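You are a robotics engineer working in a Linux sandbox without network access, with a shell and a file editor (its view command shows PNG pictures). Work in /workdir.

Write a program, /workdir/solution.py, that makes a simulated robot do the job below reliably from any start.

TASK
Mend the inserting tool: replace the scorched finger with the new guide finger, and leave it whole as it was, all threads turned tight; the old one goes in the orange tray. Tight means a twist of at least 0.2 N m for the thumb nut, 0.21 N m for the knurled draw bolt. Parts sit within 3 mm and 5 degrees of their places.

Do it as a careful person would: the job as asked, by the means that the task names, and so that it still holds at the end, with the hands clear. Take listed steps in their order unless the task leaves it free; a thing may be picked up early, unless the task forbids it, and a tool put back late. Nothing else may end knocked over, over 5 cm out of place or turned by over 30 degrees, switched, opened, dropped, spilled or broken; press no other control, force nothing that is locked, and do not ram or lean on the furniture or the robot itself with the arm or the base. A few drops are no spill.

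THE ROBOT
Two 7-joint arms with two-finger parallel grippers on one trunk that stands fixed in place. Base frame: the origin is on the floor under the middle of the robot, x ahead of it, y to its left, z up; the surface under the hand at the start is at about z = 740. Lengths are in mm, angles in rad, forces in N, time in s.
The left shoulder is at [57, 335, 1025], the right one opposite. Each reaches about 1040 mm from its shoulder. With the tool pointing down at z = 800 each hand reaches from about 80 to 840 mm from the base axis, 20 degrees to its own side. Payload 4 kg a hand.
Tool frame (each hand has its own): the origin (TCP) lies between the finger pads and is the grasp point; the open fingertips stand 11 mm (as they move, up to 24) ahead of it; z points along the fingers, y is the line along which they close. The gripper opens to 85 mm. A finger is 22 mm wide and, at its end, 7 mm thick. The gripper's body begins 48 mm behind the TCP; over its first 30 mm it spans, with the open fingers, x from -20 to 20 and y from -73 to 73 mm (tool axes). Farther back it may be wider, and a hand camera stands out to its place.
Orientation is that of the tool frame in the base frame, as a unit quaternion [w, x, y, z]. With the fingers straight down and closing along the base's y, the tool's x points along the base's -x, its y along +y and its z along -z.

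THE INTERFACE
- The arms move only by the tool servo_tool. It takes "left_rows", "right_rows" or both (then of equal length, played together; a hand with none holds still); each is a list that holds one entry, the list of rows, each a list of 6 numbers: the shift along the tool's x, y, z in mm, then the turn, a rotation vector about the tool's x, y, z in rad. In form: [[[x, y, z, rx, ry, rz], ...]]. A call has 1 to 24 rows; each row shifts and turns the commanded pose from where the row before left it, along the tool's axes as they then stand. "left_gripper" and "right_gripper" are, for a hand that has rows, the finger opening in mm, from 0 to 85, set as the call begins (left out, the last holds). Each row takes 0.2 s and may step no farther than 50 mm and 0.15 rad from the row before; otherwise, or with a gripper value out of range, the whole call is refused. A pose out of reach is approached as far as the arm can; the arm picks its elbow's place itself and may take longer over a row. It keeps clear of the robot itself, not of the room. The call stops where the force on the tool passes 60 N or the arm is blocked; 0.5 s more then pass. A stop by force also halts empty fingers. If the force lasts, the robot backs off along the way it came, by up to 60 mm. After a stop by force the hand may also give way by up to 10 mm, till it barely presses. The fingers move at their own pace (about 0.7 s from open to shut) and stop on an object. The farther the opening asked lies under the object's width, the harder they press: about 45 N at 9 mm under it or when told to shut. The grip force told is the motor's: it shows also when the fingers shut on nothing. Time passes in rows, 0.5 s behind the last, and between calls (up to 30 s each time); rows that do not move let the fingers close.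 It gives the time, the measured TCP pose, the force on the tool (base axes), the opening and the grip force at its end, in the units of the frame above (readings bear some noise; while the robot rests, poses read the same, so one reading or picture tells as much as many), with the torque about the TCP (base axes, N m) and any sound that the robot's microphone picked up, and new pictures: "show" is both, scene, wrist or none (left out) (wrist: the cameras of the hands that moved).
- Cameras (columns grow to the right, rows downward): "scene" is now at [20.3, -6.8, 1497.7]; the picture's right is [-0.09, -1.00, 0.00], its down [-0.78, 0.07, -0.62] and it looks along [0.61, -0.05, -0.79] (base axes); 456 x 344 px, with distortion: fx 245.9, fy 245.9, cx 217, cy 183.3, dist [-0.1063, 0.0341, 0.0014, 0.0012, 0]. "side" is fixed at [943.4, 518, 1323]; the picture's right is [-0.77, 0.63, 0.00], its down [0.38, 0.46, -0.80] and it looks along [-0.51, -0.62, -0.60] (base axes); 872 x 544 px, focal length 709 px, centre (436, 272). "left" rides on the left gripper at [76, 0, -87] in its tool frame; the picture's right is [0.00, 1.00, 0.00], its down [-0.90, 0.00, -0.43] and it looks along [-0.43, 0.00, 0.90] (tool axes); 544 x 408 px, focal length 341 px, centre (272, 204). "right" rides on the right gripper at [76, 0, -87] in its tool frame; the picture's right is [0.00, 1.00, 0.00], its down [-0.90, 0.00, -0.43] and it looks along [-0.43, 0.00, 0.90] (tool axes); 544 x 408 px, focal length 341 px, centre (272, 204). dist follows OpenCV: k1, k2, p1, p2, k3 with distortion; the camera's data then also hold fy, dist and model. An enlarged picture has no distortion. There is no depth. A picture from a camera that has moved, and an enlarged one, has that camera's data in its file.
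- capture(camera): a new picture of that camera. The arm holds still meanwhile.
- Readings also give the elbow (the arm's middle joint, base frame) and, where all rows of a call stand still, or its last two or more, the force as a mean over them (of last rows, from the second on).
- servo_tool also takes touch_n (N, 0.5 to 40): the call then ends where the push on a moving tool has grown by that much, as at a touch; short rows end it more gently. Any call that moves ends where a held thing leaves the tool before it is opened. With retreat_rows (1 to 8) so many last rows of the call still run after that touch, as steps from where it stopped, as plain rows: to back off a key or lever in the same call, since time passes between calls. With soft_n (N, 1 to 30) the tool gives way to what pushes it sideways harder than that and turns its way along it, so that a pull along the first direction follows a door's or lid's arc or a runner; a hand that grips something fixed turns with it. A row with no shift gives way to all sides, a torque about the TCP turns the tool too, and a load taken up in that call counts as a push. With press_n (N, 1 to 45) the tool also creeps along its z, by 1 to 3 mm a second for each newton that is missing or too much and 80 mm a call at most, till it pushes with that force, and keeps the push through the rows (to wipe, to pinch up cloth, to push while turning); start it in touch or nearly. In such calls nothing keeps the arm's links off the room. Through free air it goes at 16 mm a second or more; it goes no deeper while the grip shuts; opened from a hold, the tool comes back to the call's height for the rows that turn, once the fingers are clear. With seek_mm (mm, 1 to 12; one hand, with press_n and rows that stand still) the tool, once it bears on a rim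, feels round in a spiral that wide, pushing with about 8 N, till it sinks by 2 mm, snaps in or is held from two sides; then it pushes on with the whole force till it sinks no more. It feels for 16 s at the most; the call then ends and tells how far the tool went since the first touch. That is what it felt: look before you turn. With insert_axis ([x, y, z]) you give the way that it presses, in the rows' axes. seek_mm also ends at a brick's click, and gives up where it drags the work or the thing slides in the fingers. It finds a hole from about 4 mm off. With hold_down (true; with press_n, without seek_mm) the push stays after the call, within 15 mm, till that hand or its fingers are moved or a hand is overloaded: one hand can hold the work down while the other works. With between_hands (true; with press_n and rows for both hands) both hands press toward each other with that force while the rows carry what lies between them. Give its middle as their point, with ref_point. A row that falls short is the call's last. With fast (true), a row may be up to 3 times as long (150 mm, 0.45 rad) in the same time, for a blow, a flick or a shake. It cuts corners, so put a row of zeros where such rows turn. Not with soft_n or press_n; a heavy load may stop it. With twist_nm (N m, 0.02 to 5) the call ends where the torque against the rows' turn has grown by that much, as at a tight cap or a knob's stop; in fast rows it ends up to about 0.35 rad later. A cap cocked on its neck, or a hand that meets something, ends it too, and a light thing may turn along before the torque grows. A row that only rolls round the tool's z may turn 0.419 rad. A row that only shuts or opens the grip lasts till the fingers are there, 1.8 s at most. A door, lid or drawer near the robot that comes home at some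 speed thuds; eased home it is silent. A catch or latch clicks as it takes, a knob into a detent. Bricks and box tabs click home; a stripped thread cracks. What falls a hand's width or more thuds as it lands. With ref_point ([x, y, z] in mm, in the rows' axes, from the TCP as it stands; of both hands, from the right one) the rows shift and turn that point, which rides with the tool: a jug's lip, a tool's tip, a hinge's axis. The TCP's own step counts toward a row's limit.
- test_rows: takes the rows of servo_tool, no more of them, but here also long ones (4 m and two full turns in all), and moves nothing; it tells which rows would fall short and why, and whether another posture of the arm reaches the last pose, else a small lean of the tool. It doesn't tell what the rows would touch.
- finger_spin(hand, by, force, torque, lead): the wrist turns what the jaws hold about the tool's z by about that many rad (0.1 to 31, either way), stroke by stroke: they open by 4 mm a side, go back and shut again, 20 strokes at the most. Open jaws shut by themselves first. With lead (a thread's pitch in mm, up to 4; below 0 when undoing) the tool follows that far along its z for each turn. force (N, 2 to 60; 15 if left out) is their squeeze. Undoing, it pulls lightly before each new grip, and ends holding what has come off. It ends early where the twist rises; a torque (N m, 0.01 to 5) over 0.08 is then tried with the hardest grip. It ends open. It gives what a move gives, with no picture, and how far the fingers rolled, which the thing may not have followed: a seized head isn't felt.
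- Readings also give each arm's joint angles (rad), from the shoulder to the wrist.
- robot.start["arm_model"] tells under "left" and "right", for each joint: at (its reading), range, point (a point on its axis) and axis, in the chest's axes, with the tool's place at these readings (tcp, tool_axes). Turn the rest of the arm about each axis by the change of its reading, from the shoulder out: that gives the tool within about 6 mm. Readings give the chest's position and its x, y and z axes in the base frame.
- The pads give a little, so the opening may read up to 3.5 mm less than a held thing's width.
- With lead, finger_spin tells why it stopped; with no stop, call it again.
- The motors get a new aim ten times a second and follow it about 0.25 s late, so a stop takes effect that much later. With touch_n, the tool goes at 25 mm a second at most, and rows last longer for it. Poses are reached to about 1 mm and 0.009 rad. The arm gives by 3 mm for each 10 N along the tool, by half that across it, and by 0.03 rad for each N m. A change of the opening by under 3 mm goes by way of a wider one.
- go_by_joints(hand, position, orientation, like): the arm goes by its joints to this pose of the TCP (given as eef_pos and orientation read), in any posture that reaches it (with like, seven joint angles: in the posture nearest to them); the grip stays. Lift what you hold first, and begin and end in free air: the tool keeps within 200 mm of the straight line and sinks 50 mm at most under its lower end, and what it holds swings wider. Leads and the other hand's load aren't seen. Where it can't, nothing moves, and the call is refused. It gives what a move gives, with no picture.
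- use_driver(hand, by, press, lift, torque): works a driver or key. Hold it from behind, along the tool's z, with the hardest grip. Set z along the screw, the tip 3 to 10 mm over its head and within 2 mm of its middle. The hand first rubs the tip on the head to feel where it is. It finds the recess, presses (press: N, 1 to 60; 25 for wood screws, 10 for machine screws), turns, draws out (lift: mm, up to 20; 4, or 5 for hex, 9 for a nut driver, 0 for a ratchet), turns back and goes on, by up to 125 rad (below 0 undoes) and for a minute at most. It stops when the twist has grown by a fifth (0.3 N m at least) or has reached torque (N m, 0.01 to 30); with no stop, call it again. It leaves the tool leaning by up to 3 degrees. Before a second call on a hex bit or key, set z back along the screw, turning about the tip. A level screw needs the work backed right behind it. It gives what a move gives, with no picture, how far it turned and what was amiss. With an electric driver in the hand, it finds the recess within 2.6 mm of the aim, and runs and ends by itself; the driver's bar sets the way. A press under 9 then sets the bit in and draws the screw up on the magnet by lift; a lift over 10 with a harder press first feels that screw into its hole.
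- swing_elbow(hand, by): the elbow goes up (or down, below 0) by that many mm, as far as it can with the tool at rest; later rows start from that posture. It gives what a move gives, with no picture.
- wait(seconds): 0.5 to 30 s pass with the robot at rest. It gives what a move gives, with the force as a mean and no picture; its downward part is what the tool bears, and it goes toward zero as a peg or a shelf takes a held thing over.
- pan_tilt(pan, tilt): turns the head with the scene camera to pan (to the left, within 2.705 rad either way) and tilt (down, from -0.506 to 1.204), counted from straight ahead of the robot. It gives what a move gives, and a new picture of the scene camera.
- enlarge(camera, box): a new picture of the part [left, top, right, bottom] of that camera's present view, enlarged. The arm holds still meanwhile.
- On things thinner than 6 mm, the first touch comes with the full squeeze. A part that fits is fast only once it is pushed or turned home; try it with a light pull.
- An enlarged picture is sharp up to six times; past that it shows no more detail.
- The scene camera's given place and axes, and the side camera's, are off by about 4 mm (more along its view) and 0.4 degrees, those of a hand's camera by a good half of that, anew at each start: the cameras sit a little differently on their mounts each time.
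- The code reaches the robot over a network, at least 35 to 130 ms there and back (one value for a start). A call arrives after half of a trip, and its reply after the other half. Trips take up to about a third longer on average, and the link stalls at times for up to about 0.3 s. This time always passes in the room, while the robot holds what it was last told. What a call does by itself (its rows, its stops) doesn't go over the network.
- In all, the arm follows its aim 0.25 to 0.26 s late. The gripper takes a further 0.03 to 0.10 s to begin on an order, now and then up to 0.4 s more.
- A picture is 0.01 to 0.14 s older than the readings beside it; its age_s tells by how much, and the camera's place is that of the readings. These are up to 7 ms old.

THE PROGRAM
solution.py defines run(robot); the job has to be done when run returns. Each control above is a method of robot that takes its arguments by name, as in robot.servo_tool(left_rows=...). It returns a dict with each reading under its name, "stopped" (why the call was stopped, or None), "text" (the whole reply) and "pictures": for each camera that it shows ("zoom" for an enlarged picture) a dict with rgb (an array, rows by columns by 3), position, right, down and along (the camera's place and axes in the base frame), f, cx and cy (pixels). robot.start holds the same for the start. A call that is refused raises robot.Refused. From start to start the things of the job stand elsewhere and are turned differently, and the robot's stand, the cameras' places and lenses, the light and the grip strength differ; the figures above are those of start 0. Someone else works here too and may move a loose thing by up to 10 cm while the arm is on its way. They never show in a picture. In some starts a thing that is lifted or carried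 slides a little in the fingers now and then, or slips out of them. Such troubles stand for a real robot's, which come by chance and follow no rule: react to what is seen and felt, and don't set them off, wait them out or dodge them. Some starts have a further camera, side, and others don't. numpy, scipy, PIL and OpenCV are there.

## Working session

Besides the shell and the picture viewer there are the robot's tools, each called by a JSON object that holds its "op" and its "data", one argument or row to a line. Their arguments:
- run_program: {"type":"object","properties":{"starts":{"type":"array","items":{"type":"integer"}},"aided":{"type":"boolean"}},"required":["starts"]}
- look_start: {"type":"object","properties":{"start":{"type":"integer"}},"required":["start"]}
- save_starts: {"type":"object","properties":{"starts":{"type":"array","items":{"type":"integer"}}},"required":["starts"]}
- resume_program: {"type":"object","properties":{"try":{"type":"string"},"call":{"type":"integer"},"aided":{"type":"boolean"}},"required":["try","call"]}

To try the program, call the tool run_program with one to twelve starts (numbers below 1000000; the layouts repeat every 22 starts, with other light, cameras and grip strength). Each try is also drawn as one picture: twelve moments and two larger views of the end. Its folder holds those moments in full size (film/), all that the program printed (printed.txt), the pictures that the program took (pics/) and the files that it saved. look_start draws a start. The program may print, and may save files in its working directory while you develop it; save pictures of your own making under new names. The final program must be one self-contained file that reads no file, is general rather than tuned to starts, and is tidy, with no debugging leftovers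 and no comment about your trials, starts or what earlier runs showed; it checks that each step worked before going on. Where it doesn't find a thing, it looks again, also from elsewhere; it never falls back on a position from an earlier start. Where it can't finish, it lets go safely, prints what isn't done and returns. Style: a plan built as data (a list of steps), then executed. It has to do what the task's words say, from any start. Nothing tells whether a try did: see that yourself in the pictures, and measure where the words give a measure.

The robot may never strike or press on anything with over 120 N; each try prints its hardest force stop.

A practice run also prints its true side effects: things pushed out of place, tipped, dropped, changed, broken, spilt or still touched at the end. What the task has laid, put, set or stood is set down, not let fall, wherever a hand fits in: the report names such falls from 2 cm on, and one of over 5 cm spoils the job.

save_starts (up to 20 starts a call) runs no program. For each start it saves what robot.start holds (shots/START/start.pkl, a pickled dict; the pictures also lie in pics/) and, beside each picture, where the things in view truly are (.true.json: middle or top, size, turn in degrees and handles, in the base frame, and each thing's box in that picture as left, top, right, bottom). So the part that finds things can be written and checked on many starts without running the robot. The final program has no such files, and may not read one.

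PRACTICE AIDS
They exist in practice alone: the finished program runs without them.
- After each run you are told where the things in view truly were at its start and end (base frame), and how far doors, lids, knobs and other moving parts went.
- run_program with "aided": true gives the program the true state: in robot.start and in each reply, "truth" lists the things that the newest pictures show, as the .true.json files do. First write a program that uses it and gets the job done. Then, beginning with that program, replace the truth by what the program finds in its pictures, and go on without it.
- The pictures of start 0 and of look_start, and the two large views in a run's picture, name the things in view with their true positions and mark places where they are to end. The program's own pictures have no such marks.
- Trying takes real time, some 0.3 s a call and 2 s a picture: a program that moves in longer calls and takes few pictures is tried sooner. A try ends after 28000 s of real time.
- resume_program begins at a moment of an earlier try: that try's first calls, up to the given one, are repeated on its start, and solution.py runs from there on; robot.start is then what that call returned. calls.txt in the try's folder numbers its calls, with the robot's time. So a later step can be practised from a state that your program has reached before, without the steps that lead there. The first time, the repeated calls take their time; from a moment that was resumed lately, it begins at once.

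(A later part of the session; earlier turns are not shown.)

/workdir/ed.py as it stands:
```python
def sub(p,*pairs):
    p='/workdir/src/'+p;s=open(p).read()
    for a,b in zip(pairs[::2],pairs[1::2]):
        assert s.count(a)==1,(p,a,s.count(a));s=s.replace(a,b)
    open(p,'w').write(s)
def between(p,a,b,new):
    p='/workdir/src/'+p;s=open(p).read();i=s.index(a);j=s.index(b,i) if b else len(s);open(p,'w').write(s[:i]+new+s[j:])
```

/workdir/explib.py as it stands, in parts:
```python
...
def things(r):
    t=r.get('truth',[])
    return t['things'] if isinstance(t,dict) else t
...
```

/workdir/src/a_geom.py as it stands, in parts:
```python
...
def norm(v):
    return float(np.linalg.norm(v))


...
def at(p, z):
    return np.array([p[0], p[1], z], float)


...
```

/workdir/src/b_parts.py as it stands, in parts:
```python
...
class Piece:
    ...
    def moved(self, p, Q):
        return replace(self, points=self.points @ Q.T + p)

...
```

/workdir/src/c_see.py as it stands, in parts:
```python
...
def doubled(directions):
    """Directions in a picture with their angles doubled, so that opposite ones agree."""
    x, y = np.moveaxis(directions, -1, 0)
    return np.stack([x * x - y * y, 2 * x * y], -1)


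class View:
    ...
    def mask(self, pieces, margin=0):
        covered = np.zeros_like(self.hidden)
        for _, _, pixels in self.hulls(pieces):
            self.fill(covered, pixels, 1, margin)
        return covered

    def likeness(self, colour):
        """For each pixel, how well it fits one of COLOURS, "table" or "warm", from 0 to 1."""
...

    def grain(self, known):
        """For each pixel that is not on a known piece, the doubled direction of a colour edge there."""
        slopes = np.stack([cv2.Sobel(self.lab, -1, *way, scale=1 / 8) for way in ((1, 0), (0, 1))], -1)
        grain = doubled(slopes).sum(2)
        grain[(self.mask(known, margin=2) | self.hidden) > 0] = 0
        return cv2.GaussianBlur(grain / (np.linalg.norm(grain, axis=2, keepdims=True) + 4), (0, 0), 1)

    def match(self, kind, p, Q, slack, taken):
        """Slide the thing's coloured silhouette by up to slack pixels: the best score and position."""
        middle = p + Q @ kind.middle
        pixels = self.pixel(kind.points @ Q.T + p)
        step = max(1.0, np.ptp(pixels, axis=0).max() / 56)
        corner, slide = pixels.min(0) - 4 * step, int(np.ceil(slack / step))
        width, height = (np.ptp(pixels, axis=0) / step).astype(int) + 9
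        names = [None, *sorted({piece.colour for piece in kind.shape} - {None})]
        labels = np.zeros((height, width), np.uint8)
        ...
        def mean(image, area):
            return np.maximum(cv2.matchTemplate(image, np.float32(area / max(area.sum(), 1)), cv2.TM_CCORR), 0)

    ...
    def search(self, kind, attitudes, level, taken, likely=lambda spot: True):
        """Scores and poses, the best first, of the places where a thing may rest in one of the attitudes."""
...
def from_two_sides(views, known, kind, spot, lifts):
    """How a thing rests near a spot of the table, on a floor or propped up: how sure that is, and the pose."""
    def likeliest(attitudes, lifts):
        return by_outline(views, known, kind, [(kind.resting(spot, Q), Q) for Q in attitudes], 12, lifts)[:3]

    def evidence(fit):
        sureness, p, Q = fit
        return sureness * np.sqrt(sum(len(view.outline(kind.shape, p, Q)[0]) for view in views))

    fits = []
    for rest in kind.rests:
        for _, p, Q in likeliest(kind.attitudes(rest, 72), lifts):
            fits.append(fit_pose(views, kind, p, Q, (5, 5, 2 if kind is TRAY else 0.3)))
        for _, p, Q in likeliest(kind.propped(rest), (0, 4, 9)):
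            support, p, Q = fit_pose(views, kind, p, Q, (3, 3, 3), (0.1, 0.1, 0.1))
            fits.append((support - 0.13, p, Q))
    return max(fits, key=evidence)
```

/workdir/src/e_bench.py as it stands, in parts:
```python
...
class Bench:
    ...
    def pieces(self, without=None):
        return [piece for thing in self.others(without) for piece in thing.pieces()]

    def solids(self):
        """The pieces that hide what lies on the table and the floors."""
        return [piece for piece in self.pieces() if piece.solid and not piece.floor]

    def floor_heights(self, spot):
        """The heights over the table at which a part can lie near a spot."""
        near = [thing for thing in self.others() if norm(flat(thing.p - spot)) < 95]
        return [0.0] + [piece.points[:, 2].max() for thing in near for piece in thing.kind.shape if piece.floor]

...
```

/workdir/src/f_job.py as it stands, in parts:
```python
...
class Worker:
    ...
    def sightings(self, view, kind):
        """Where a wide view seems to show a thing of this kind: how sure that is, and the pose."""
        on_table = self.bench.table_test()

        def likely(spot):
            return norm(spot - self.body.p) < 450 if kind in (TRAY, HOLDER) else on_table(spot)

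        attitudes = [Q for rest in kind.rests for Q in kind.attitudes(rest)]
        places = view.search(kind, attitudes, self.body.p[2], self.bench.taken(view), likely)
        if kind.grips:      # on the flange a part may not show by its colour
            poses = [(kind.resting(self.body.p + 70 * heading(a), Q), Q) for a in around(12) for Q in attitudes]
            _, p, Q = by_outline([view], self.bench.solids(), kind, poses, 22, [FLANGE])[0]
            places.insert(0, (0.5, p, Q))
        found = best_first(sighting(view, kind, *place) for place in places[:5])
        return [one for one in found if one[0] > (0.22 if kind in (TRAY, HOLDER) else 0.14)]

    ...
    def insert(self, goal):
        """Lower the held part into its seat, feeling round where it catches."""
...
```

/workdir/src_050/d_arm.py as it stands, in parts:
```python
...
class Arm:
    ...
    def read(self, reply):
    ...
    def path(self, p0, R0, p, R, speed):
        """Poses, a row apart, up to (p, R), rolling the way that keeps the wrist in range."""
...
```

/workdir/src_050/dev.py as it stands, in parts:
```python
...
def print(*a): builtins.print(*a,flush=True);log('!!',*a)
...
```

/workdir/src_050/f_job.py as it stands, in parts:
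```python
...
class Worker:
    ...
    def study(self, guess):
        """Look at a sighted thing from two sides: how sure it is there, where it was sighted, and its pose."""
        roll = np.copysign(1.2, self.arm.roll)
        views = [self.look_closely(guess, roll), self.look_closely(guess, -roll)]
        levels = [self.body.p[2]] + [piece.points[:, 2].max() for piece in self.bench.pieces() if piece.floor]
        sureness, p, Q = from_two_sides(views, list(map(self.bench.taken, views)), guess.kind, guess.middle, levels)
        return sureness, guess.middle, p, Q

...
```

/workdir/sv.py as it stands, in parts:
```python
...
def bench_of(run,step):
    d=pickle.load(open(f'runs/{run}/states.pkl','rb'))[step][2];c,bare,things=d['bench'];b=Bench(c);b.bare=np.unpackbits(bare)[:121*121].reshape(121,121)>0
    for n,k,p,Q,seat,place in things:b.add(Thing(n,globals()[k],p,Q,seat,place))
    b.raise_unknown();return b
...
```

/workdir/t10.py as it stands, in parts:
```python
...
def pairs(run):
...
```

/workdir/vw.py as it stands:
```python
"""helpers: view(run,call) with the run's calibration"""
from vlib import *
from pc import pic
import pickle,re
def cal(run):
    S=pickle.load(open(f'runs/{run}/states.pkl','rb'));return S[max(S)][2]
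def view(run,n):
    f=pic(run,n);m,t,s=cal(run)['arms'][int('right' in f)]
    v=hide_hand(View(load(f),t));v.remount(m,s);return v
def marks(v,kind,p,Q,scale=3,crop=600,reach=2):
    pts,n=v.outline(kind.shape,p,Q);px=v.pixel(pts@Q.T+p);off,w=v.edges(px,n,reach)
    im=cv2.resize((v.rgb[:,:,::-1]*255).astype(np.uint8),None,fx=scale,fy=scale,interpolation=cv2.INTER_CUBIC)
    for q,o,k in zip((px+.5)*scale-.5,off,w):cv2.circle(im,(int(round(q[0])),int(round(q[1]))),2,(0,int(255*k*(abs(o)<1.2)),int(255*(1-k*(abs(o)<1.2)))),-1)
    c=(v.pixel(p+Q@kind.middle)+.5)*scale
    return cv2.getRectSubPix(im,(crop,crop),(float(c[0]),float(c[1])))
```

```bash
cd /workdir; cat > t13.py <<'EOF'
from sv import *
from t10 import pairs
ims=[]
for a in sys.argv[1:]:
    run,call=a.split(':')
    for run,step,name,mid,caps,old,tp,ta in pairs(run):
        if caps[0]==int(call):
            b=bench_of(run,step);th=b.things[name];th.place='lost';V=[view(run,k) for k in caps];spot=at(mid,b.things["tool's body"].p[2])
            s,p,Q=from_two_sides(V,b.solids(),th.kind,spot,b.floor_heights(spot));print(a,s,p)
            ims.append(np.vstack([marks(v,th.kind,p,Q,2,380) for v in V]))
cv2.imwrite('v/a.png',np.hstack(ims))
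EOF
python3 t13.py 050_start67:296 034_start67:292 050_start70:82 034_start70:77
```

```text
050_start67:296 0.5855263157894737 [654.67 157.36 745.01]
034_start67:292 0.4142509398219079 [ 719.61 -147.04  742.67]
050_start70:82 0.4746677081794606 [805.    22.1  740.89]
034_start70:77 0.40359855949196133 [794.92  10.15 740.51]
```

View /workdir/v/a.png

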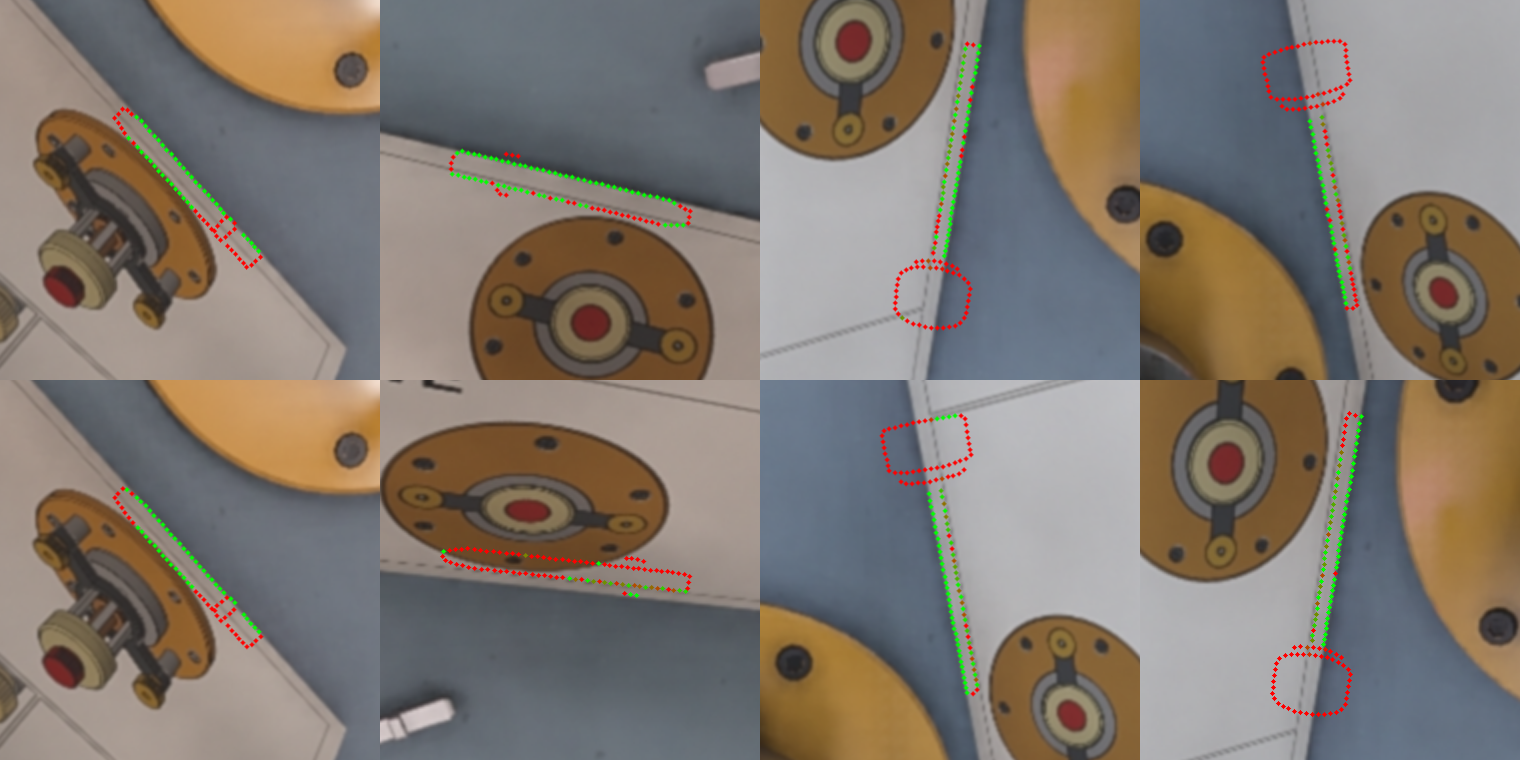

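```bash
cd /workdir; cat > /tmp/e1.py <<'EOF'
import sys;sys.path.insert(0,'/workdir')
from ed import *
between('e_bench.py','    def solids','    def floor_heights','')
between('c_see.py','    def grain','    def match(self','''    def grain(self, known):
        """For each pixel that no known piece stands on, the doubled direction of a colour edge there."""
        slopes = np.stack([cv2.Sobel(self.lab, -1, *way, scale=1 / 8) for way in ((1, 0), (0, 1))], -1)
        grain = doubled(slopes).sum(2)
        grain[self.mask([piece for piece in known if piece.solid and not piece.floor], margin=2) + self.hidden > 0] = 0
        return cv2.GaussianBlur(grain / (np.linalg.norm(grain, axis=2, keepdims=True) + 4), (0, 0), 1)

    def stands_free(self, pieces, known):
        """The share of the pieces' surroundings that is table or a known piece."""
        surroundings = self.mask(pieces, margin=7) > self.mask(pieces, margin=3)
        free = np.maximum(self.likeness("table"), self.mask(known, margin=2) | self.hidden)
        return free[surroundings].mean() if surroundings.any() else 0.0

''')
sub('c_see.py','''    return max(fits, key=evidence)
''','''    support, p, Q = max(fits, key=evidence)
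    free = np.mean([view.stands_free([piece.moved(p, Q) for piece in kind.shape], known) for view in views])
    return support * min(free + 0.1, 1), p, Q
''')
import re
p='/workdir/src/f_job.py';s=open(p).read().replace('self.bench.solids()','self.bench.pieces()');open(p,'w').write(s)
EOF
python3 /tmp/e1.py; sed -i 's/b.solids()/b.pieces()/' t6.py t13.py; cp /tmp/t6.txt /tmp/t6a.txt; OMP_NUM_THREADS=1 timeout 560 python3 t6.py '03[456]' 050 051 > /tmp/t6.txt; python3 - <<'EOF'
import re
for a,b in zip(open('/tmp/t6a.txt'),open('/tmp/t6.txt')):
    x,y=(float(re.search(r'old \S+ new (\S+)',l)[1]) for l in(a,b))
    if (a[0]=='T' and (y<x-0.02 or y<0.5)) or (a[0]!='T' and x>0.3):print(b.strip()[:60],'was',x)
EOF
./sl.sh 051_start66 7 8 200 | grep -A4 "> take first" | grep -v "^--\|capture" | cut -c1-150 | head -40; grep "> choose first" runs/051_start66/log.txt | cut -c1-220 | uniq | tail -12
```

```text
U 034_66 84 draw bolt  old 0.05 new 0.17 err None tilt 83 tr was 0.31
U 034_66 94 draw bolt  old 0.02 new 0.26 err None tilt 83 tr was 0.35
F 034_67 292 new finger old 0.41 new 0.17 err [ 74. -55.  -1 was 0.41
T 034_68 101 stripper   old 0.56 new 0.52 err [-2. -0.  0.]  was 0.58
U 034_68 204 first nut  old 0.13 new 0.53 err None tilt 90 t was 0.53
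T 034_69 91 guide cap  old 0.59 new 0.66 err [ 1.  1. -1.] t was 0.7
T 034_69 285 scorched f old 0.54 new 0.47 err [-1.  0. -2.]  was 0.47
U 034_70 77 draw bolt  old 0.06 new 0.23 err None tilt 83 tr was 0.4
T 034_71 155 first nut  old 0.56 new 0.57 err [1. 0. 0.] til was 0.6
T 034_71 270 scorched f old 0.45 new 0.49 err [ 1. -0.  0.]  was 0.49
T 034_71 344 new finger old 0.53 new 0.47 err [1. 0. 0.] til was 0.47
T 034_71 363 new finger old 0.51 new 0.44 err [ 1.  0. -0.]  was 0.44
T 050_66 185 first nut  old 0.51 new 0.53 err [ 0.  0. -1.]  was 0.59
T 050_66 479 first nut  old 0.56 new 0.53 err [-0.  1. -0.]  was 0.61
T 050_67 292 new finger old 0.42 new 0.47 err [ 0.  0. -1.]  was 0.47
F 050_67 296 new finger old 0.49 new 0.32 err [ 42. 228.  -0 was 0.59
U 050_70 82 draw bolt  old 0.07 new 0.28 err None tilt 83 tr was 0.47
T 051_66 173 first nut  old 0.45 new 0.50 err [ 0.  2. -2.]  was 0.55
T 051_66 184 first nut  old 0.40 new 0.50 err [ 0.  1. -2.]  was 0.53
F 051_66 188 first nut  old 0.09 new 0.35 err [167.  26.  -2 was 0.35
T 051_66 201 first nut  old 0.45 new 0.53 err [ 0.  1. -2.]  was 0.56
T 051_66 213 first nut  old 0.46 new 0.53 err [-0.  1. -2.]  was 0.56
T 051_66 225 first nut  old 0.48 new 0.50 err [ 0.  1. -1.]  was 0.56
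T 051_66 237 first nut  old 0.40 new 0.51 err [ 0.  2. -2.]  was 0.54
T 051_66 272 first nut  old 0.42 new 0.48 err [ 0.  2. -2.]  was 0.52
T 051_66 284 first nut  old 0.40 new 0.55 err [-0.  1. -2.]  was 0.59
F 051_67 222 first nut  old 0.16 new 0.04 err [195. -63. -11 was 0.35
F 051_68 114 stripper   old 0.18 new 0.10 err [258. 166. -37 was 0.37
T 051_69 114 stripper   old 0.11 new 0.22 err [-11.  -7. -91 was 0.22
F 051_69 132 stripper   old 0.14 new 0.10 err [129. -31. -69 was 0.31
F 051_70 100 stripper   old 0.64 new 0.76 err [-18.   0.  -1 was 0.76
F 051_70 163 first nut  old 0.44 new 0.54 err [-211.  -23.   was 0.54
F 051_70 230 second nut old 0.22 new 0.65 err [ -9. -16.  -1 was 0.65
F 051_70 266 second nut old 0.11 new 0.61 err [ -9. -15.  -1 was 0.61
F 051_70 270 second nut old 0.12 new 0.03 err [292.  61. -11 was 0.33
T 051_72 194 first nut  old 0.53 new 0.46 err [-0.  1. -0.]  was 0.53
T 051_72 256 second nut old 0.35 new 0.39 err [-1. -2. -7.]  was 0.4
F 051_73 236 first nut  old 0.20 new 0.32 err [102.  92. -11 was 0.32
T 051_74 191 first nut  old 0.39 new 0.39 err [ 1. -2. -2.]  was 0.5
T 051_75 182 first nut  old 0.47 new 0.44 err [ 0. -1.  4.]  was 0.44
> take first nut flange TRUE-belief [ 0.4 -0.6  0.7] at [513.0, 74.0, 753.0] yaw -117.0 (belief -29) tilt 90 (belief 90)
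  #177 [370.0] l rows=15 gripp=38.0: [515.7  73.1 804.6] lean [-16.    8.1] y-28 F [-1.   0.   0.2] T 0.0 op 37.4 0 j7 0.2
  #178 [372.0] l rows=7 touch=5: [515.4  72.4 779.1] lean [-16.    8.1] y-28 F [0.6 0.6 0.5] T 0.01 op 37.4 0 j7 0.2 STOP 7 
  #179 [372.8] l rows=1 gripp=38.0: [515.5  72.5 779.1] lean [-16.    8.1] y-28 F [-0.5 -0.3  0.7] T 0.03 op 37.4 0 j7 0.2
  #180 [374.0] l rows=3: [516.4  73.  814.7] lean [-15.5   8.1] y-28 F [0.1 0.4 0.2] T 0.0 op 37.4 0 j7 0.2
> take first nut flange TRUE-belief [ 0.1 -0.9  0.6] at [513.0, 74.0, 753.0] yaw -117.0 (belief -21) tilt 90 (belief 90)
  #194 [401.3] l rows=11 gripp=38.0: [506.5  78.5 804.7] lean [15.3 -8.7] y-30 F [ 0.3 -0.5 -0.2] T -0.01 op 38.1 0 j7 0.7
  #195 [403.4] l rows=7 touch=5: [506.2  79.  776.1] lean [15.3 -8.7] y-30 F [-1.4  0.4  0.5] T 0.01 op 38.1 0 j7 0.8 STOP 7 
  #196 [404.2] l rows=1 gripp=38.0: [506.4  78.8 776.2] lean [15.3 -8.7] y-30 F [-0.3  0.1  0.5] T 0.02 op 38.1 0 j7 0.8
  #197 [405.4] l rows=3: [505.5  79.5 811.7] lean [15.2 -8.8] y-30 F [-0.3 -0.9 -0.4] T 0.0 op 38.1 0 j7 0.7
> take first nut flange TRUE-belief [ 0.  -1.1  0.6] at [513.0, 74.0, 753.0] yaw -117.0 (belief -29) tilt 90 (belief 90)
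  #205 [422.5] l rows=8 gripp=38.0: [516.4  72.4 805. ] lean [-15.3   9.2] y-30 F [-0.6  1.2 -0.1] T 0.04 op 38.9 0 j7 0.3
  #206 [423.5] l rows=2: [516.4  73.4 806.2] lean [-15.3   9.2] y-30 F [-0.1  0.5  0.5] T 0.01 op 38.9 0 j7 0.3
  #207 [425.8] l rows=8 touch=5: [516.4  72.8 778.9] lean [-15.3   9.2] y-30 F [-0.5  0.6  1.4] T 0.03 op 38.1 0 j7 0.3 STOP 8 
  #208 [426.6] l rows=1 gripp=38.0: [516.4  72.9 778.9] lean [-15.4   9.1] y-30 F [-0.1 -0.   0.2] T 0.0 op 38.1 0 j7 0.3
> take first nut flange TRUE-belief [ 0.1 -0.7  0.6] at [513.0, 74.0, 753.0] yaw -117.0 (belief 33) tilt 90 (belief 90)
  #217 [449.3] l rows=24 gripp=38.0: [503.2  76.5 816.9] lean [12.4 -6.7] y-161 F [-0.2 -0.2  0.5] T -0.03 op 38.3 0 j7 2.2
  #218 [451.3] l rows=7 gripp=38.0: [506.1  78.8 805.4] lean [15.9 -8.2] y152 F [-0.9  0.3 -0.9] T -0.02 op 38.3 0 j7 2.6
  #219 [453.4] l rows=7 touch=5: [505.9  77.7 775.7] lean [15.8 -8.2] y152 F [-1.1 -0.7  0.3] T 0.03 op 38.3 0 j7 2.5 STOP 7 
  #220 [454.2] l rows=1 gripp=38.0: [506.   77.7 775.8] lean [15.9 -8.2] y153 F [-0.3 -0.3  0.2] T 0.03 op 38.3 0 j7 2.5
> take first nut flange TRUE-belief [ 0.2 -0.5  0.6] at [513.0, 74.0, 753.0] yaw -117.0 (belief 144) tilt 90 (belief 90)
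  #229 [473.0] l rows=8 gripp=38.0: [517.3  73.6 805.1] lean [-16.    7.7] y-27 F [ 1.   0.5 -0.1] T 0.04 op 37.7 0 j7 0.1
  #230 [474.0] l rows=2: [516.   72.3 805.5] lean [-16.    7.7] y-27 F [ 0.9  0.6 -0.2] T -0.02 op 37.7 0 j7 0.1
  #231 [476.1] l rows=7 touch=5: [514.4  71.2 779.1] lean [-16.    7.8] y-26 F [-0.1 -0.1  0.4] T 0.0 op 37.7 0 j7 0.1 STOP 7 
  #232 [476.9] l rows=1 gripp=38.0: [514.7  71.5 779.1] lean [-16.    7.7] y-27 F [-0.   0.2  0.2] T 0.02 op 37.7 0 j7 0.1
> take first nut flange TRUE-belief [ 0.5 -0.9  0.6] at [513.0, 74.0, 753.0] yaw -117.0 (belief -29) tilt 90 (belief 90)
  #253 [519.3] l rows=24 gripp=38.0: [501.4  78.3 816.4] lean [16.2 -7.2] y177 F [0.  0.  0.5] T 0.03 op 38.1 0 j7 1.9
  #254 [520.7] l rows=4 gripp=38.0: [507.2  80.3 804.9] lean [15.7 -7.7] y153 F [-0.3 -0.7 -0.3] T -0.01 op 38.1 0 j7 2.2
  #255 [521.7] l rows=2: [505.2  78.2 806. ] lean [15.7 -7.7] y153 F [-0.2 -0.6 -0.7] T -0.01 op 38.1 0 j7 2.2
  #256 [524.0] l rows=8 touch=5: [504.1  76.8 774.6] lean [15.7 -7.7] y153 F [-0.5  0.4  0.8] T 0.02 op 38.1 0 j7 2.1 STOP 8 
> take first nut flange TRUE-belief [ 0.2 -0.7  0.7] at [513.0, 74.0, 753.0] yaw -117.0 (belief -41) tilt 90 (belief 90)
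  #276 [560.2] l rows=8 gripp=38.0: [515.4  72.9 804.6] lean [-15.8   8. ] y-27 F [ 0.1 -0.3  0. ] T 0.0 op 37.8 0 j7 -0.0
  #277 [561.2] l rows=2: [516.7  73.2 804.3] lean [-15.8   8.1] y-27 F [-0.3 -0.1  0.6] T -0.02 op 37.8 0 j7 -0.0
  #278 [563.4] l rows=7 touch=5: [516.   73.4 778.8] lean [-15.8   8.1] y-27 F [-0.7  0.8  1.5] T 0.03 op 37.8 0 j7 -0.0 STOP 7 
  #279 [564.2] l rows=1 gripp=38.0: [516.1  73.3 778.8] lean [-15.8   8.1] y-27 F [0.1 0.3 0.8] T 0.0 op 37.8 0 j7 -0.0
> take first nut flange TRUE-belief [ 0.5 -0.9  0.6] at [513.0, 74.0, 753.0] yaw -117.0 (belief -12) tilt 90 (belief 90)
  #304 [608.4] l rows=5 gripp=38.0: [508.4  76.8 805.3] lean [15.9 -8.1] y-27 F [ 0.1 -0.6 -0.2] T -0.01 op 38.7 0 j7 -0.1
  #305 [609.4] l rows=2: [505.3  79.  805.3] lean [15.9 -8.1] y-28 F [ 0.1 -0.2  0.7] T 0.03 op 38.7 0 j7 -0.1
  #306 [611.6] l rows=7 touch=5: [503.3  80.3 774.8] lean [15.8 -7.9] y-27 F [-1.4 -0.6  0.4] T 0.0 op 38.7 0 j7 -0.1 STOP 7 
  #307 [612.4] l rows=1 gripp=38.0: [503.8  80.3 775. ] lean [15.8 -8.2] y-28 F [-1.3 -0.3  0.8] T 0.02 op 38.7 0 j7 -0.1
> choose first nut flange->table left exact False gripyaw 180 tilt 72 off [-18.2   0.   16.4] to [455.8 122.6 751.5] yaw 39 tilt 90 posture [317.1   0.4  -1.1] [231.3   0.8   2.1] 2.0s gaps 0.2 4.5
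> choose first nut flange->table left exact False gripyaw 180 tilt 108 off [-18.2   0.    4.6] to [466.8 120.6 751.5] yaw 121 tilt 90 posture [114.7   1.3  -0.2] [196.8   1.1   0.1] 2.4s gaps -0.1 4.5
> choose first nut flange->table left exact False gripyaw 180 tilt 108 off [-18.2   0.    4.6] to [466.8 120.6 751.5] yaw 121 tilt 90 posture [114.7   1.3  -0.2] [196.8   1.1   0.1] 2.7s gaps -0.1 4.5
> choose first nut flange->table left exact False gripyaw 0 tilt 72 off [-18.2   0.   16.4] to [455.2 123.3 751.5] yaw 33 tilt 90 posture [317.    0.4   2. ] [222.8   0.9  -1. ] 2.5s gaps 0.6 4.5
> choose first nut flange->table left exact False gripyaw 0 tilt 72 off [-18.2   0.   16.4] to [455.2 123.3 751.5] yaw 33 tilt 90 posture [317.    0.4   2. ] [222.8   0.9  -1. ] 3.0s gaps 0.6 4.5
> choose first nut flange->table left exact False gripyaw 180 tilt 108 off [-18.2   0.    4.6] to [469.3 122.9 751.5] yaw 144 tilt 90 posture [114.7   1.3  -0.3] [185.2   1.1  -0.2] 2.3s gaps 0.9 4.5
> choose first nut flange->table left exact False gripyaw 0 tilt 72 off [-18.2   0.   16.4] to [455.1 123.5 751.5] yaw 31 tilt 90 posture [317.3   0.4   2. ] [220.4   0.9  -1. ] 2.2s gaps 0.7 4.5
> choose first nut flange->table left exact False gripyaw 0 tilt 72 off [-18.2   0.   16.4] to [455.1 123.5 751.5] yaw 31 tilt 90 posture [317.3   0.4   2. ] [220.4   0.9  -1. ] 2.1s gaps 0.7 4.5
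> choose first nut flange->table left exact False gripyaw 180 tilt 108 off [-18.2   0.    4.6] to [468.8 122.3 751.5] yaw 139 tilt 90 posture [114.7   1.3  -0.2] [186.6   1.1  -0.1] 1.8s gaps 0.7 4.5
> choose first nut flange->table left exact False gripyaw 180 tilt 108 off [-18.2   0.    4.6] to [468.8 122.3 751.5] yaw 139 tilt 90 posture [114.7   1.3  -0.2] [186.6   1.1  -0.1] 1.7s gaps 0.7 4.5
> choose first nut flange->table left exact False gripyaw 180 tilt 72 off [-18.2   0.   16.4] to [456.7 121.5 751.5] yaw 48 tilt 90 posture [317.4   0.4  -1.1] [246.3   0.8   1.9] 2.7s gaps 0.6 4.5
> choose first nut flange->table left exact False gripyaw 180 tilt 72 off [-18.2   0.   16.4] to [456.7 121.5 751.5] yaw 48 tilt 90 posture [317.4   0.4  -1.1] [246.3   0.8   1.9] 2.3s gaps 0.6 4.5
```

```bash
cd /workdir && ls && wc -l src/*.py && cat mk.py
```

```text
bl.sh
bm.py
e1.py
e10.py
e11.py
e12.py
e13.py
e14.py
e15.py
e16.py
e17.py
e18.py
e19.py
e2.py
e20.py
e21.py
e3.py
e4.py
e5.py
e6.py
e7.py
e8.py
e9.py
ed.py
explib.py
g1.py
g2.py
g3.py
g4.py
g5.py
g6.py
h1.py
h2.py
h3.py
last.sh
ld.py
ld2.py
ld3.py
ld4.py
mk.py
mk.sh
mock.py
mockall.sh
mockout
mont.py
p1.py
pc.py
pics
runs
sc.py
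sf.py
shots
sl.sh
slides.py
sol_037.py
sol_050.py
solution.py
src
src_029
src_032
src_034
src_037
src_050
src_old
start0
steps.py
summ.py
summ2.py
sv.py
sw.py
t1.py
t10.py
t11.py
t12.py
t13.py
t2.py
t3.py
t4.py
t5.py
t6.py
t7.py
t8.py
t9.py
v
vlib.py
vw.py
  116 src/a_geom.py
  234 src/b_parts.py
  324 src/c_see.py
  177 src/d_arm.py
  112 src/dev.py
   99 src/e_bench.py
  733 src/f_job.py
   38 src/g_plan.py
 1833 total
"""mk.py [final] [resume=RUN:STEP] [stop=STEP] [extra.py]"""
import sys,pickle,glob
o=dict(a.split('=') for a in sys.argv[1:] if '=' in a)
s=''.join(open(f).read() for f in sorted(glob.glob('/workdir/src/[a-z]_*.py')))
if 'final' not in sys.argv:
    d=open('/workdir/src/dev.py').read();st=None
    if 'resume' in o:
        r,k=o['resume'].split(':');x=pickle.load(open(f'/workdir/runs/{r}/states.pkl','rb'))[int(k)];st=pickle.dumps(x);print('resume try',f'runs/{r}','call',x[1])
    s+=d.replace('MODELBYTES',repr(pickle.dumps(pickle.load(open('/workdir/shots/0/start.pkl','rb'))['arm_model']))).replace('STATEBYTES',repr(st)).replace('STOPSTEP',o.get('stop','None'))
    s+=''.join(open(a).read() for a in sys.argv[1:] if a.endswith('.py'))
open('/workdir/solution.py','w').write(s);compile(s,'solution.py','exec')
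```

```bash
cd /workdir && cat src/a_geom.py src/b_parts.py
```

```text
"""Mends the inserting tool: takes it apart, swaps the scorched finger and builds it up again.

Lengths are in mm and angles in rad. A pose is a position p with a rotation matrix: R for a
hand, Q for a thing. The plan is the list of steps at the end of the file.
"""
import itertools
from dataclasses import dataclass, replace
from functools import cached_property

import cv2
import numpy as np
from scipy import ndimage
from scipy.spatial import ConvexHull
from scipy.spatial.transform import Rotation

TABLE = 740.0
UP = np.array([0.0, 0.0, 1.0])
LEVEL = np.eye(3)


class Trouble(Exception):
    """A step did not do what it was meant to."""


class Slipped(Trouble):
    """The hand has lost the part."""


class Missed(Trouble):
    """The hand has not got hold of the part."""


# ---------------------------------------------------------------- geometry

def norm(v):
    return float(np.linalg.norm(v))


def unit(v):
    return np.asarray(v, float) / norm(v)


def turn(v):
    return Rotation.from_rotvec(v).as_matrix()


def turn_of(R):
    return Rotation.from_matrix(R).as_rotvec()


def about_z(angle):
    c, s = np.cos(angle), np.sin(angle)
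    return np.array([[c, -s, 0], [s, c, 0], [0, 0, 1.0]])


def heading(angle):
    return about_z(angle)[:, 0]


def bearing(v):
    return float(np.arctan2(v[1], v[0]))


def around(count, span=2 * np.pi):
    return np.arange(count) * span / count


def flat(v):
    return np.array([v[0], v[1], 0.0])


def at(p, z):
    return np.array([p[0], p[1], z], float)


def swing(a, b):
    """The smallest rotation that takes direction a to direction b, as a rotation vector."""
    n = np.cross(a, b)
    return unit(n) * np.arctan2(norm(n), a @ b) if norm(n) > 1e-9 else np.zeros(3)


def hand_axes(yaw, tilt=0.0):
    """Fingers down with the camera side towards yaw; a positive tilt leans the wrist that way."""
    return about_z(yaw) @ np.diag([1.0, -1.0, -1.0]) @ turn([0.0, -tilt, 0.0])


def pad_reach(opening):
    """How far the fingertips stand ahead of the TCP."""
    return np.sqrt(57.15 ** 2 - (opening / 2 - 5.5) ** 2) - 32.6


def hand_boxes(opening):
    """The hand as rounded boxes in its own axes: centre, half sizes, radius. Fingers first."""
    tip, y = pad_reach(opening), opening / 2
    finger = np.array([[0, y + 3.5, tip - 19, 11, 3.5, 19, 0], [0, y + 8, tip - 28, 7, 3, 9, 4],
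                       [0, y + 15, tip - 51, 8, 0, 0, 14], [0, y / 2 + 34, -58, 8, 0, 4, 16]])
    body = [[0, 0, -72, 8, 28, 12, 14], [0, 0, -215, 0, 0, 105, 52], [-45, 0, -100, 0, 0, 0, 26],
            [85, 0, -95, 0, 0, 0, 27], [62, 0, -145, 0, 20, 0, 33]]
    return np.r_[finger, finger * [1, -1, 1, 1, 1, 1, 1], body]


def clearance(boxes, p, R, points):
    """The least distance of boxes at a pose from the table and the points; below 0 they cut."""
    lowest = p[2] + boxes[:, :3] @ R[2] - boxes[:, 3:6] @ np.abs(R[2]) - boxes[:, 6]
    local = (points[points[:, 2] > lowest.min() - 20] - p) @ R
    beyond = np.abs(local[:, None] - boxes[:, :3]) - boxes[:, 3:6]
    gaps = np.linalg.norm(np.maximum(beyond, 0), axis=2) + np.minimum(beyond.max(2), 0) - boxes[:, 6]
    return min(lowest.min() - TABLE, gaps.min(initial=20))


def crowding(boxes, p, R, points):
    """A cost that grows steeply as the boxes come near the table or the points."""
    gap = clearance(boxes, p, R, points)
    return 2 * np.exp(min(-gap / 2.5, 30)) + 3 * min(gap, 0) ** 2


# ---------------------------------------------------------------- the things of the job

COLOURS = {  # hue (degrees), saturation and value, each from and to
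    "red": (-40, 12, 0.4, 1.1, 0.15, 2), "amber": (22, 55, 0.33, 1.1, 0.25, 2),
    "brass": (5, 60, 0.33, 1.1, 0.22, 2), "bronze": (3, 40, 0.3, 1.1, 0.1, 2),
    "orange": (6, 29, 0.5, 1.1, 0.25, 2), "cream": (18, 75, 0.1, 0.48, 0.33, 2),
    "rust": (-12, 24, 0.4, 1.1, 0.06, 0.55), "black": (-99, 299, -1, 0.5, -1, 0.52),
    "steel": (-99, 299, -1, 0.3, 0.12, 2)}


@dataclass(eq=False)
class Piece:
    """A convex piece of a thing; the outline of a traced piece shows in pictures."""
    points: np.ndarray
    colour: str = None
    traced: bool = True
    solid: bool = True
    floor: bool = False     # whether a fallen part can come to lie on it

    def moved(self, p, Q):
        return replace(self, points=self.points @ Q.T + p)

    @cached_property
    def filling(self):
        """Points all over the piece, for clearance tests."""
        hull, low, high = ConvexHull(self.points), self.points.min(0), self.points.max(0)
        counts = np.ceil((high - low) / max(4, (hull.volume / 100) ** (1 / 3))).astype(int) + 1
        grid = np.array(list(itertools.product(*map(np.linspace, low, high, counts))))
        return np.r_[self.points, grid[(grid @ hull.equations[:, :3].T + hull.equations[:, 3]).max(1) < 0.1]]


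def disc(r, z, x=0.0, y=0.0):
    return np.array([r * heading(a) + [x, y, z] for a in around(48 if r > 20 else 20)])


def drum(r, z0, z1, x=0.0, y=0.0, bevel=0.0):
    return np.r_[disc(r, z0, x, y), disc(r, z1 - bevel, x, y), disc(r - bevel, z1, x, y)]


def block(dx, dy, z0, z1, x=0.0, y=0.0, corner=0.0):
    rim = [(np.array([dx / 2 - corner, dy / 2 - corner, 0]) + corner * heading(a)) * [sx, sy, 0]
           for sx in (-1, 1) for sy in (-1, 1) for a in np.linspace(0, np.pi / 2, 5 if corner else 1)]
    return np.array([v + [x, y, z] for v in rim for z in (z0, z1)])


def hole(r, z, x=0.0):
    return Piece(disc(r, z, x), solid=False)


@dataclass(eq=False)
class Grip:
    """The hand's pose in the axes of the part that it holds."""
    offset: np.ndarray
    axes: np.ndarray
    yaw: float
    width: float
    opening: float
    cost: float = 0.0
    exact: bool = True      # whether the part may go into the tool from this grip

    def hand(self, p, Q):
        return p + Q @ self.offset, Q @ self.axes

    def part(self, p, R):
        Q = R @ self.axes.T
        return p - Q @ self.offset, Q

    def resembles(self, other):
        return np.abs(np.diag(self.axes.T @ other.axes)).sum() > 2.8 and norm(self.offset - other.offset) < 10


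def grips(width, opening, height, past, yaws, tilts, x=0.0, cost=0.0, exact=True):
    """Grips whose fingertips reach so far past a point of the part; tilts are in degrees."""
    found = []
    for yaw, tilt in itertools.product(yaws, np.radians(tilts)):
        axes = hand_axes(yaw, tilt)
        offset = np.array([x, 0, height]) - axes[:, 2] * (pad_reach(width) - past)
        found.append(Grip(offset, axes, yaw, width, opening, cost + 2 * abs(tilt) * exact, exact))
    return found


def rescues(width, opening, height, past, yaws, tilts):
    """Grips for a part that has fallen over or is hard to reach."""
    return grips(width, opening, height, past, yaws, (*tilts, *np.negative(tilts)), cost=6, exact=False)


def tipped(degrees):
    return turn([0, np.radians(degrees), 0])


def lying(Q):
    return abs(Q[2, 2]) < 0.9


def turned_round(Q, count):
    return [about_z(a) @ Q for a in around(count)]


@dataclass(eq=False)
class Kind:
    """What is known of a sort of thing. Its origin is the middle of its underside."""
    shape: list
    fold: int = 0           # how many times it looks alike in a full turn; 0 if it is round
    grips: list = ()
    rise: float = 0.0       # the lift that frees it from its seat
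    leeway: float = 0.0     # stopping no higher than this over its seat, it has gone in
    thread: float = 0.0     # how much higher it stands when it is unscrewed
    rests: tuple = (LEVEL,)  # the ways in which it can stand or lie; it is put down in the first

    @cached_property
    def points(self):
        return np.concatenate([piece.points for piece in self.shape])

    @cached_property
    def middle(self):
        return (self.points.min(0) + self.points.max(0)) / 2

    @cached_property
    def boxes(self):
        spans = [(piece.points.min(0), piece.points.max(0)) for piece in self.shape if piece.solid]
        return np.array([[*(low + high) / 2, *(high - low) / 2, 0] for low, high in spans])

    def attitudes(self, rest=LEVEL, count=24):
        """A way of resting, in all directions that look different."""
        if lying(rest):
            return turned_round(rest, count)
        return turned_round(rest, count)[:count // 2] if self.fold else [rest]

    def propped(self, rest):
        """Attitudes near a way of resting, with one side propped up."""
        if lying(rest):
            return [Q for degrees in (-14, 14) for Q in turned_round(tipped(degrees) @ rest, 48)]
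        return [turn(0.33 * heading(a)) @ Q for Q in self.attitudes(rest, 48) for a in around(8)]

    def resting(self, spot, Q):
        """The position at which the thing, turned by Q, rests with its middle over the spot."""
        return at(spot - Q @ self.middle, spot[2] - (self.points @ Q[2]).min())


STUDS, FLANGE = (-62.0, 62.0), 13.6
BODY = Kind(fold=2, shape=[
    Piece(drum(85, 0, FLANGE, bevel=1), "amber", floor=True), Piece(drum(38, FLANGE, 34), traced=False),
    *(Piece(drum(5.5, FLANGE, 17.2, *70 * heading(a + np.pi / 6)[:2])) for a in around(6)),
    *(Piece(drum(r, FLANGE, z, x), traced=False) for x in STUDS for r, z in ((8, 38), (3, 57.5)))])
HOLDER = Kind(fold=2, shape=[
    *(Piece(block(21, 21.4, 0, 3.5, x), "steel") for x in (-26.7, 26.7)),
    *(Piece(drum(4.2, 3.5, 7, x), "steel") for x in (-27.8, 27.8)),
    Piece(block(32.6, 27, 0, 4.2), "cream"), Piece(block(23.2, 20.2, 4.2, 21), "cream", traced=False),
    Piece(block(5, 7, 21, 81), traced=False, solid=False)])
TRAY = Kind(fold=2, shape=[
    Piece(np.r_[block(126, 106, 0, 0, corner=10), block(131, 111, 28, 30, corner=11)], "orange", solid=False),
    Piece(block(124, 104, 0, 4), "orange", traced=False, floor=True),
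    *(Piece(block(4, 100, 0, 29, x=x), "orange", traced=False) for x in (-63, 63)),
    *(Piece(block(120, 4, 0, 29, y=y), "orange", traced=False) for y in (-53, 53))])
SLIGHT, ALL_ROUND = (0, -5, 5, -11, 11), around(24)
BOLT = Kind(
    [Piece(drum(2.1, 0, 80), "steel"), Piece(drum(10.5, 80, 84), "red"), Piece(drum(13.5, 84, 96), "red")],
    grips=grips(27, 42, 90, 6, ALL_ROUND, (-55, 55)) + rescues(27, 44, 90, 5, (0, np.pi), (65, 82, 100, 115)),
    rise=88, leeway=8, thread=4.4, rests=(tipped(82.5),))
CAP = Kind(
    [Piece(drum(27.9, 0, 21.5, bevel=2.2), "cream"), hole(8.2, 21.5), hole(23.5, 0),
     Piece(np.r_[disc(8.2, 8), disc(1, 0)], solid=False)],
    grips=(grips(56, 72, 11, 7, ALL_ROUND, SLIGHT) + rescues(56, 76, 13, 4, ALL_ROUND, (22, 40, 50, 90))
           + rescues(56, 76, 8.5, 4, ALL_ROUND, (130, 140))),
    rise=34, leeway=3.5, rests=(LEVEL, tipped(90), tipped(180)))
STRIPPER = Kind(
    [Piece(drum(16.6, 0, 10), "bronze"), Piece(drum(7.8, 10, 71), "bronze"), hole(4.4, 71)],
    grips=(grips(16, 26, 65.5, 6, ALL_ROUND, SLIGHT) + rescues(16, 32, 45, 3, ALL_ROUND, (25, 50, 60, 70))
           + rescues(16, 32, 30, 6, (0, np.pi), (80, 98, 115))),
    rise=68, leeway=8, rests=(LEVEL, tipped(98.2)))
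NUT = Kind(
    [Piece(drum(7, 0, 6), "brass"), Piece(drum(12.1, 6, 17), "brass"), hole(3.2, 17), hole(3.2, 0)],
    grips=(grips(25, 33, 11, 6.5, ALL_ROUND, (0,)) + rescues(25, 38, 12, 2.5, ALL_ROUND, (20, 40, 50))
           + rescues(25, 38, 10.5, 5, (0, np.pi), (72, 90, 108)) + rescues(25, 38, 5, 2.5, ALL_ROUND, (130, 140))),
    rise=14, leeway=5, thread=6, rests=(LEVEL, tipped(90), tipped(180)))
RING = Kind(
    [Piece(block(144, 18.4, 0, 12, corner=9.2), "black"), Piece(drum(29.5, 0, 12), "black"),
     hole(23.3, 12), *(hole(3.5, 12, x) for x in STUDS)],
    grips=(grips(59, 74, 6, 3, (0, np.pi), (0, -5, 5))
           + rescues(59, 72, 7.5, 1, [a for a in around(18) if abs(np.sin(a)) < 0.7], (3, 15, 28))),
    fold=2, rise=68, leeway=4.5)


def finger_kind(colour):
    """A guide finger, held across its thickness (its x axis) or, by one edge, across its breadth."""
    blade = np.r_[block(5, 7, 0, 70), block(2, 5, 77.5, 77.5)]
    holds = grips(5, 14, 62, 10, (-np.pi / 2, np.pi / 2), (0, -6, 6, -12, 12))
    for x in (-7, 7):
        holds += grips(7, 17, 62, 10, (0, np.pi), (0, -8, 8, -16, 16), x, cost=0.5)
    for width, yaws in ((5, (-np.pi / 2, np.pi / 2)), (7, (0, np.pi))):
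        for height, (tilt, past) in itertools.product((34, 48, 62), ((55, -5), (66, -2.2), (90, 2))):
            holds += rescues(width, width + 10, height, past, yaws, (tilt,))
    return Kind([Piece(block(11, 7, 16, 20), colour), Piece(blade, colour)], fold=2, grips=holds, rise=70, leeway=7,
                rests=(tipped(90) @ about_z(np.pi / 2), tipped(93.3)))


FINGER, SCORCHED = finger_kind("steel"), finger_kind("rust")
SLOTS = [f"finger {k}" for k in range(6)]
ASSEMBLY = {  # name: kind, seat in the axes of the tool's body, turn there
    **{name: (FINGER, at(20 * heading(a), 18.5), a) for name, a in zip(SLOTS, around(6))},
    "clamp ring": (RING, UP * 38, 0), "stripper": (STRIPPER, UP * 38, 0),
    "first nut": (NUT, [STUDS[0], 0, 50], 0), "second nut": (NUT, [STUDS[1], 0, 50], 0),
    "guide cap": (CAP, UP * 88.5, 0), "draw bolt": (BOLT, UP * 30, 0)}


@dataclass(eq=False)
class Thing:
    """A thing on the bench, and where it is thought to be."""
    name: str
    kind: Kind
    p: np.ndarray
    Q: np.ndarray
    seat: tuple = None
    place: str = "table"    # or "tool", "holder", "tray", "hand", "flange" or "lost"
    shunned: tuple = ()     # the grips that have failed on it

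    @property
    def middle(self):
        return self.p + self.Q @ self.kind.middle

    def pieces(self):
        return [piece.moved(self.p, self.Q) for piece in self.kind.shape]


def tool_with(names):
    """The tool's body with the named parts on it, as one thing to look for."""
    parts = [piece.moved(np.array(p), about_z(a))
             for kind, p, a in map(ASSEMBLY.get, names) for piece in kind.shape]
    for piece in parts:
        piece.traced &= piece.points[:, 2].max() > 60 and piece.colour not in ("steel", "bronze")
        piece.colour = piece.colour if piece.colour in ("red", "cream", "black") else None
    return Kind(BODY.shape + parts, fold=2)
```

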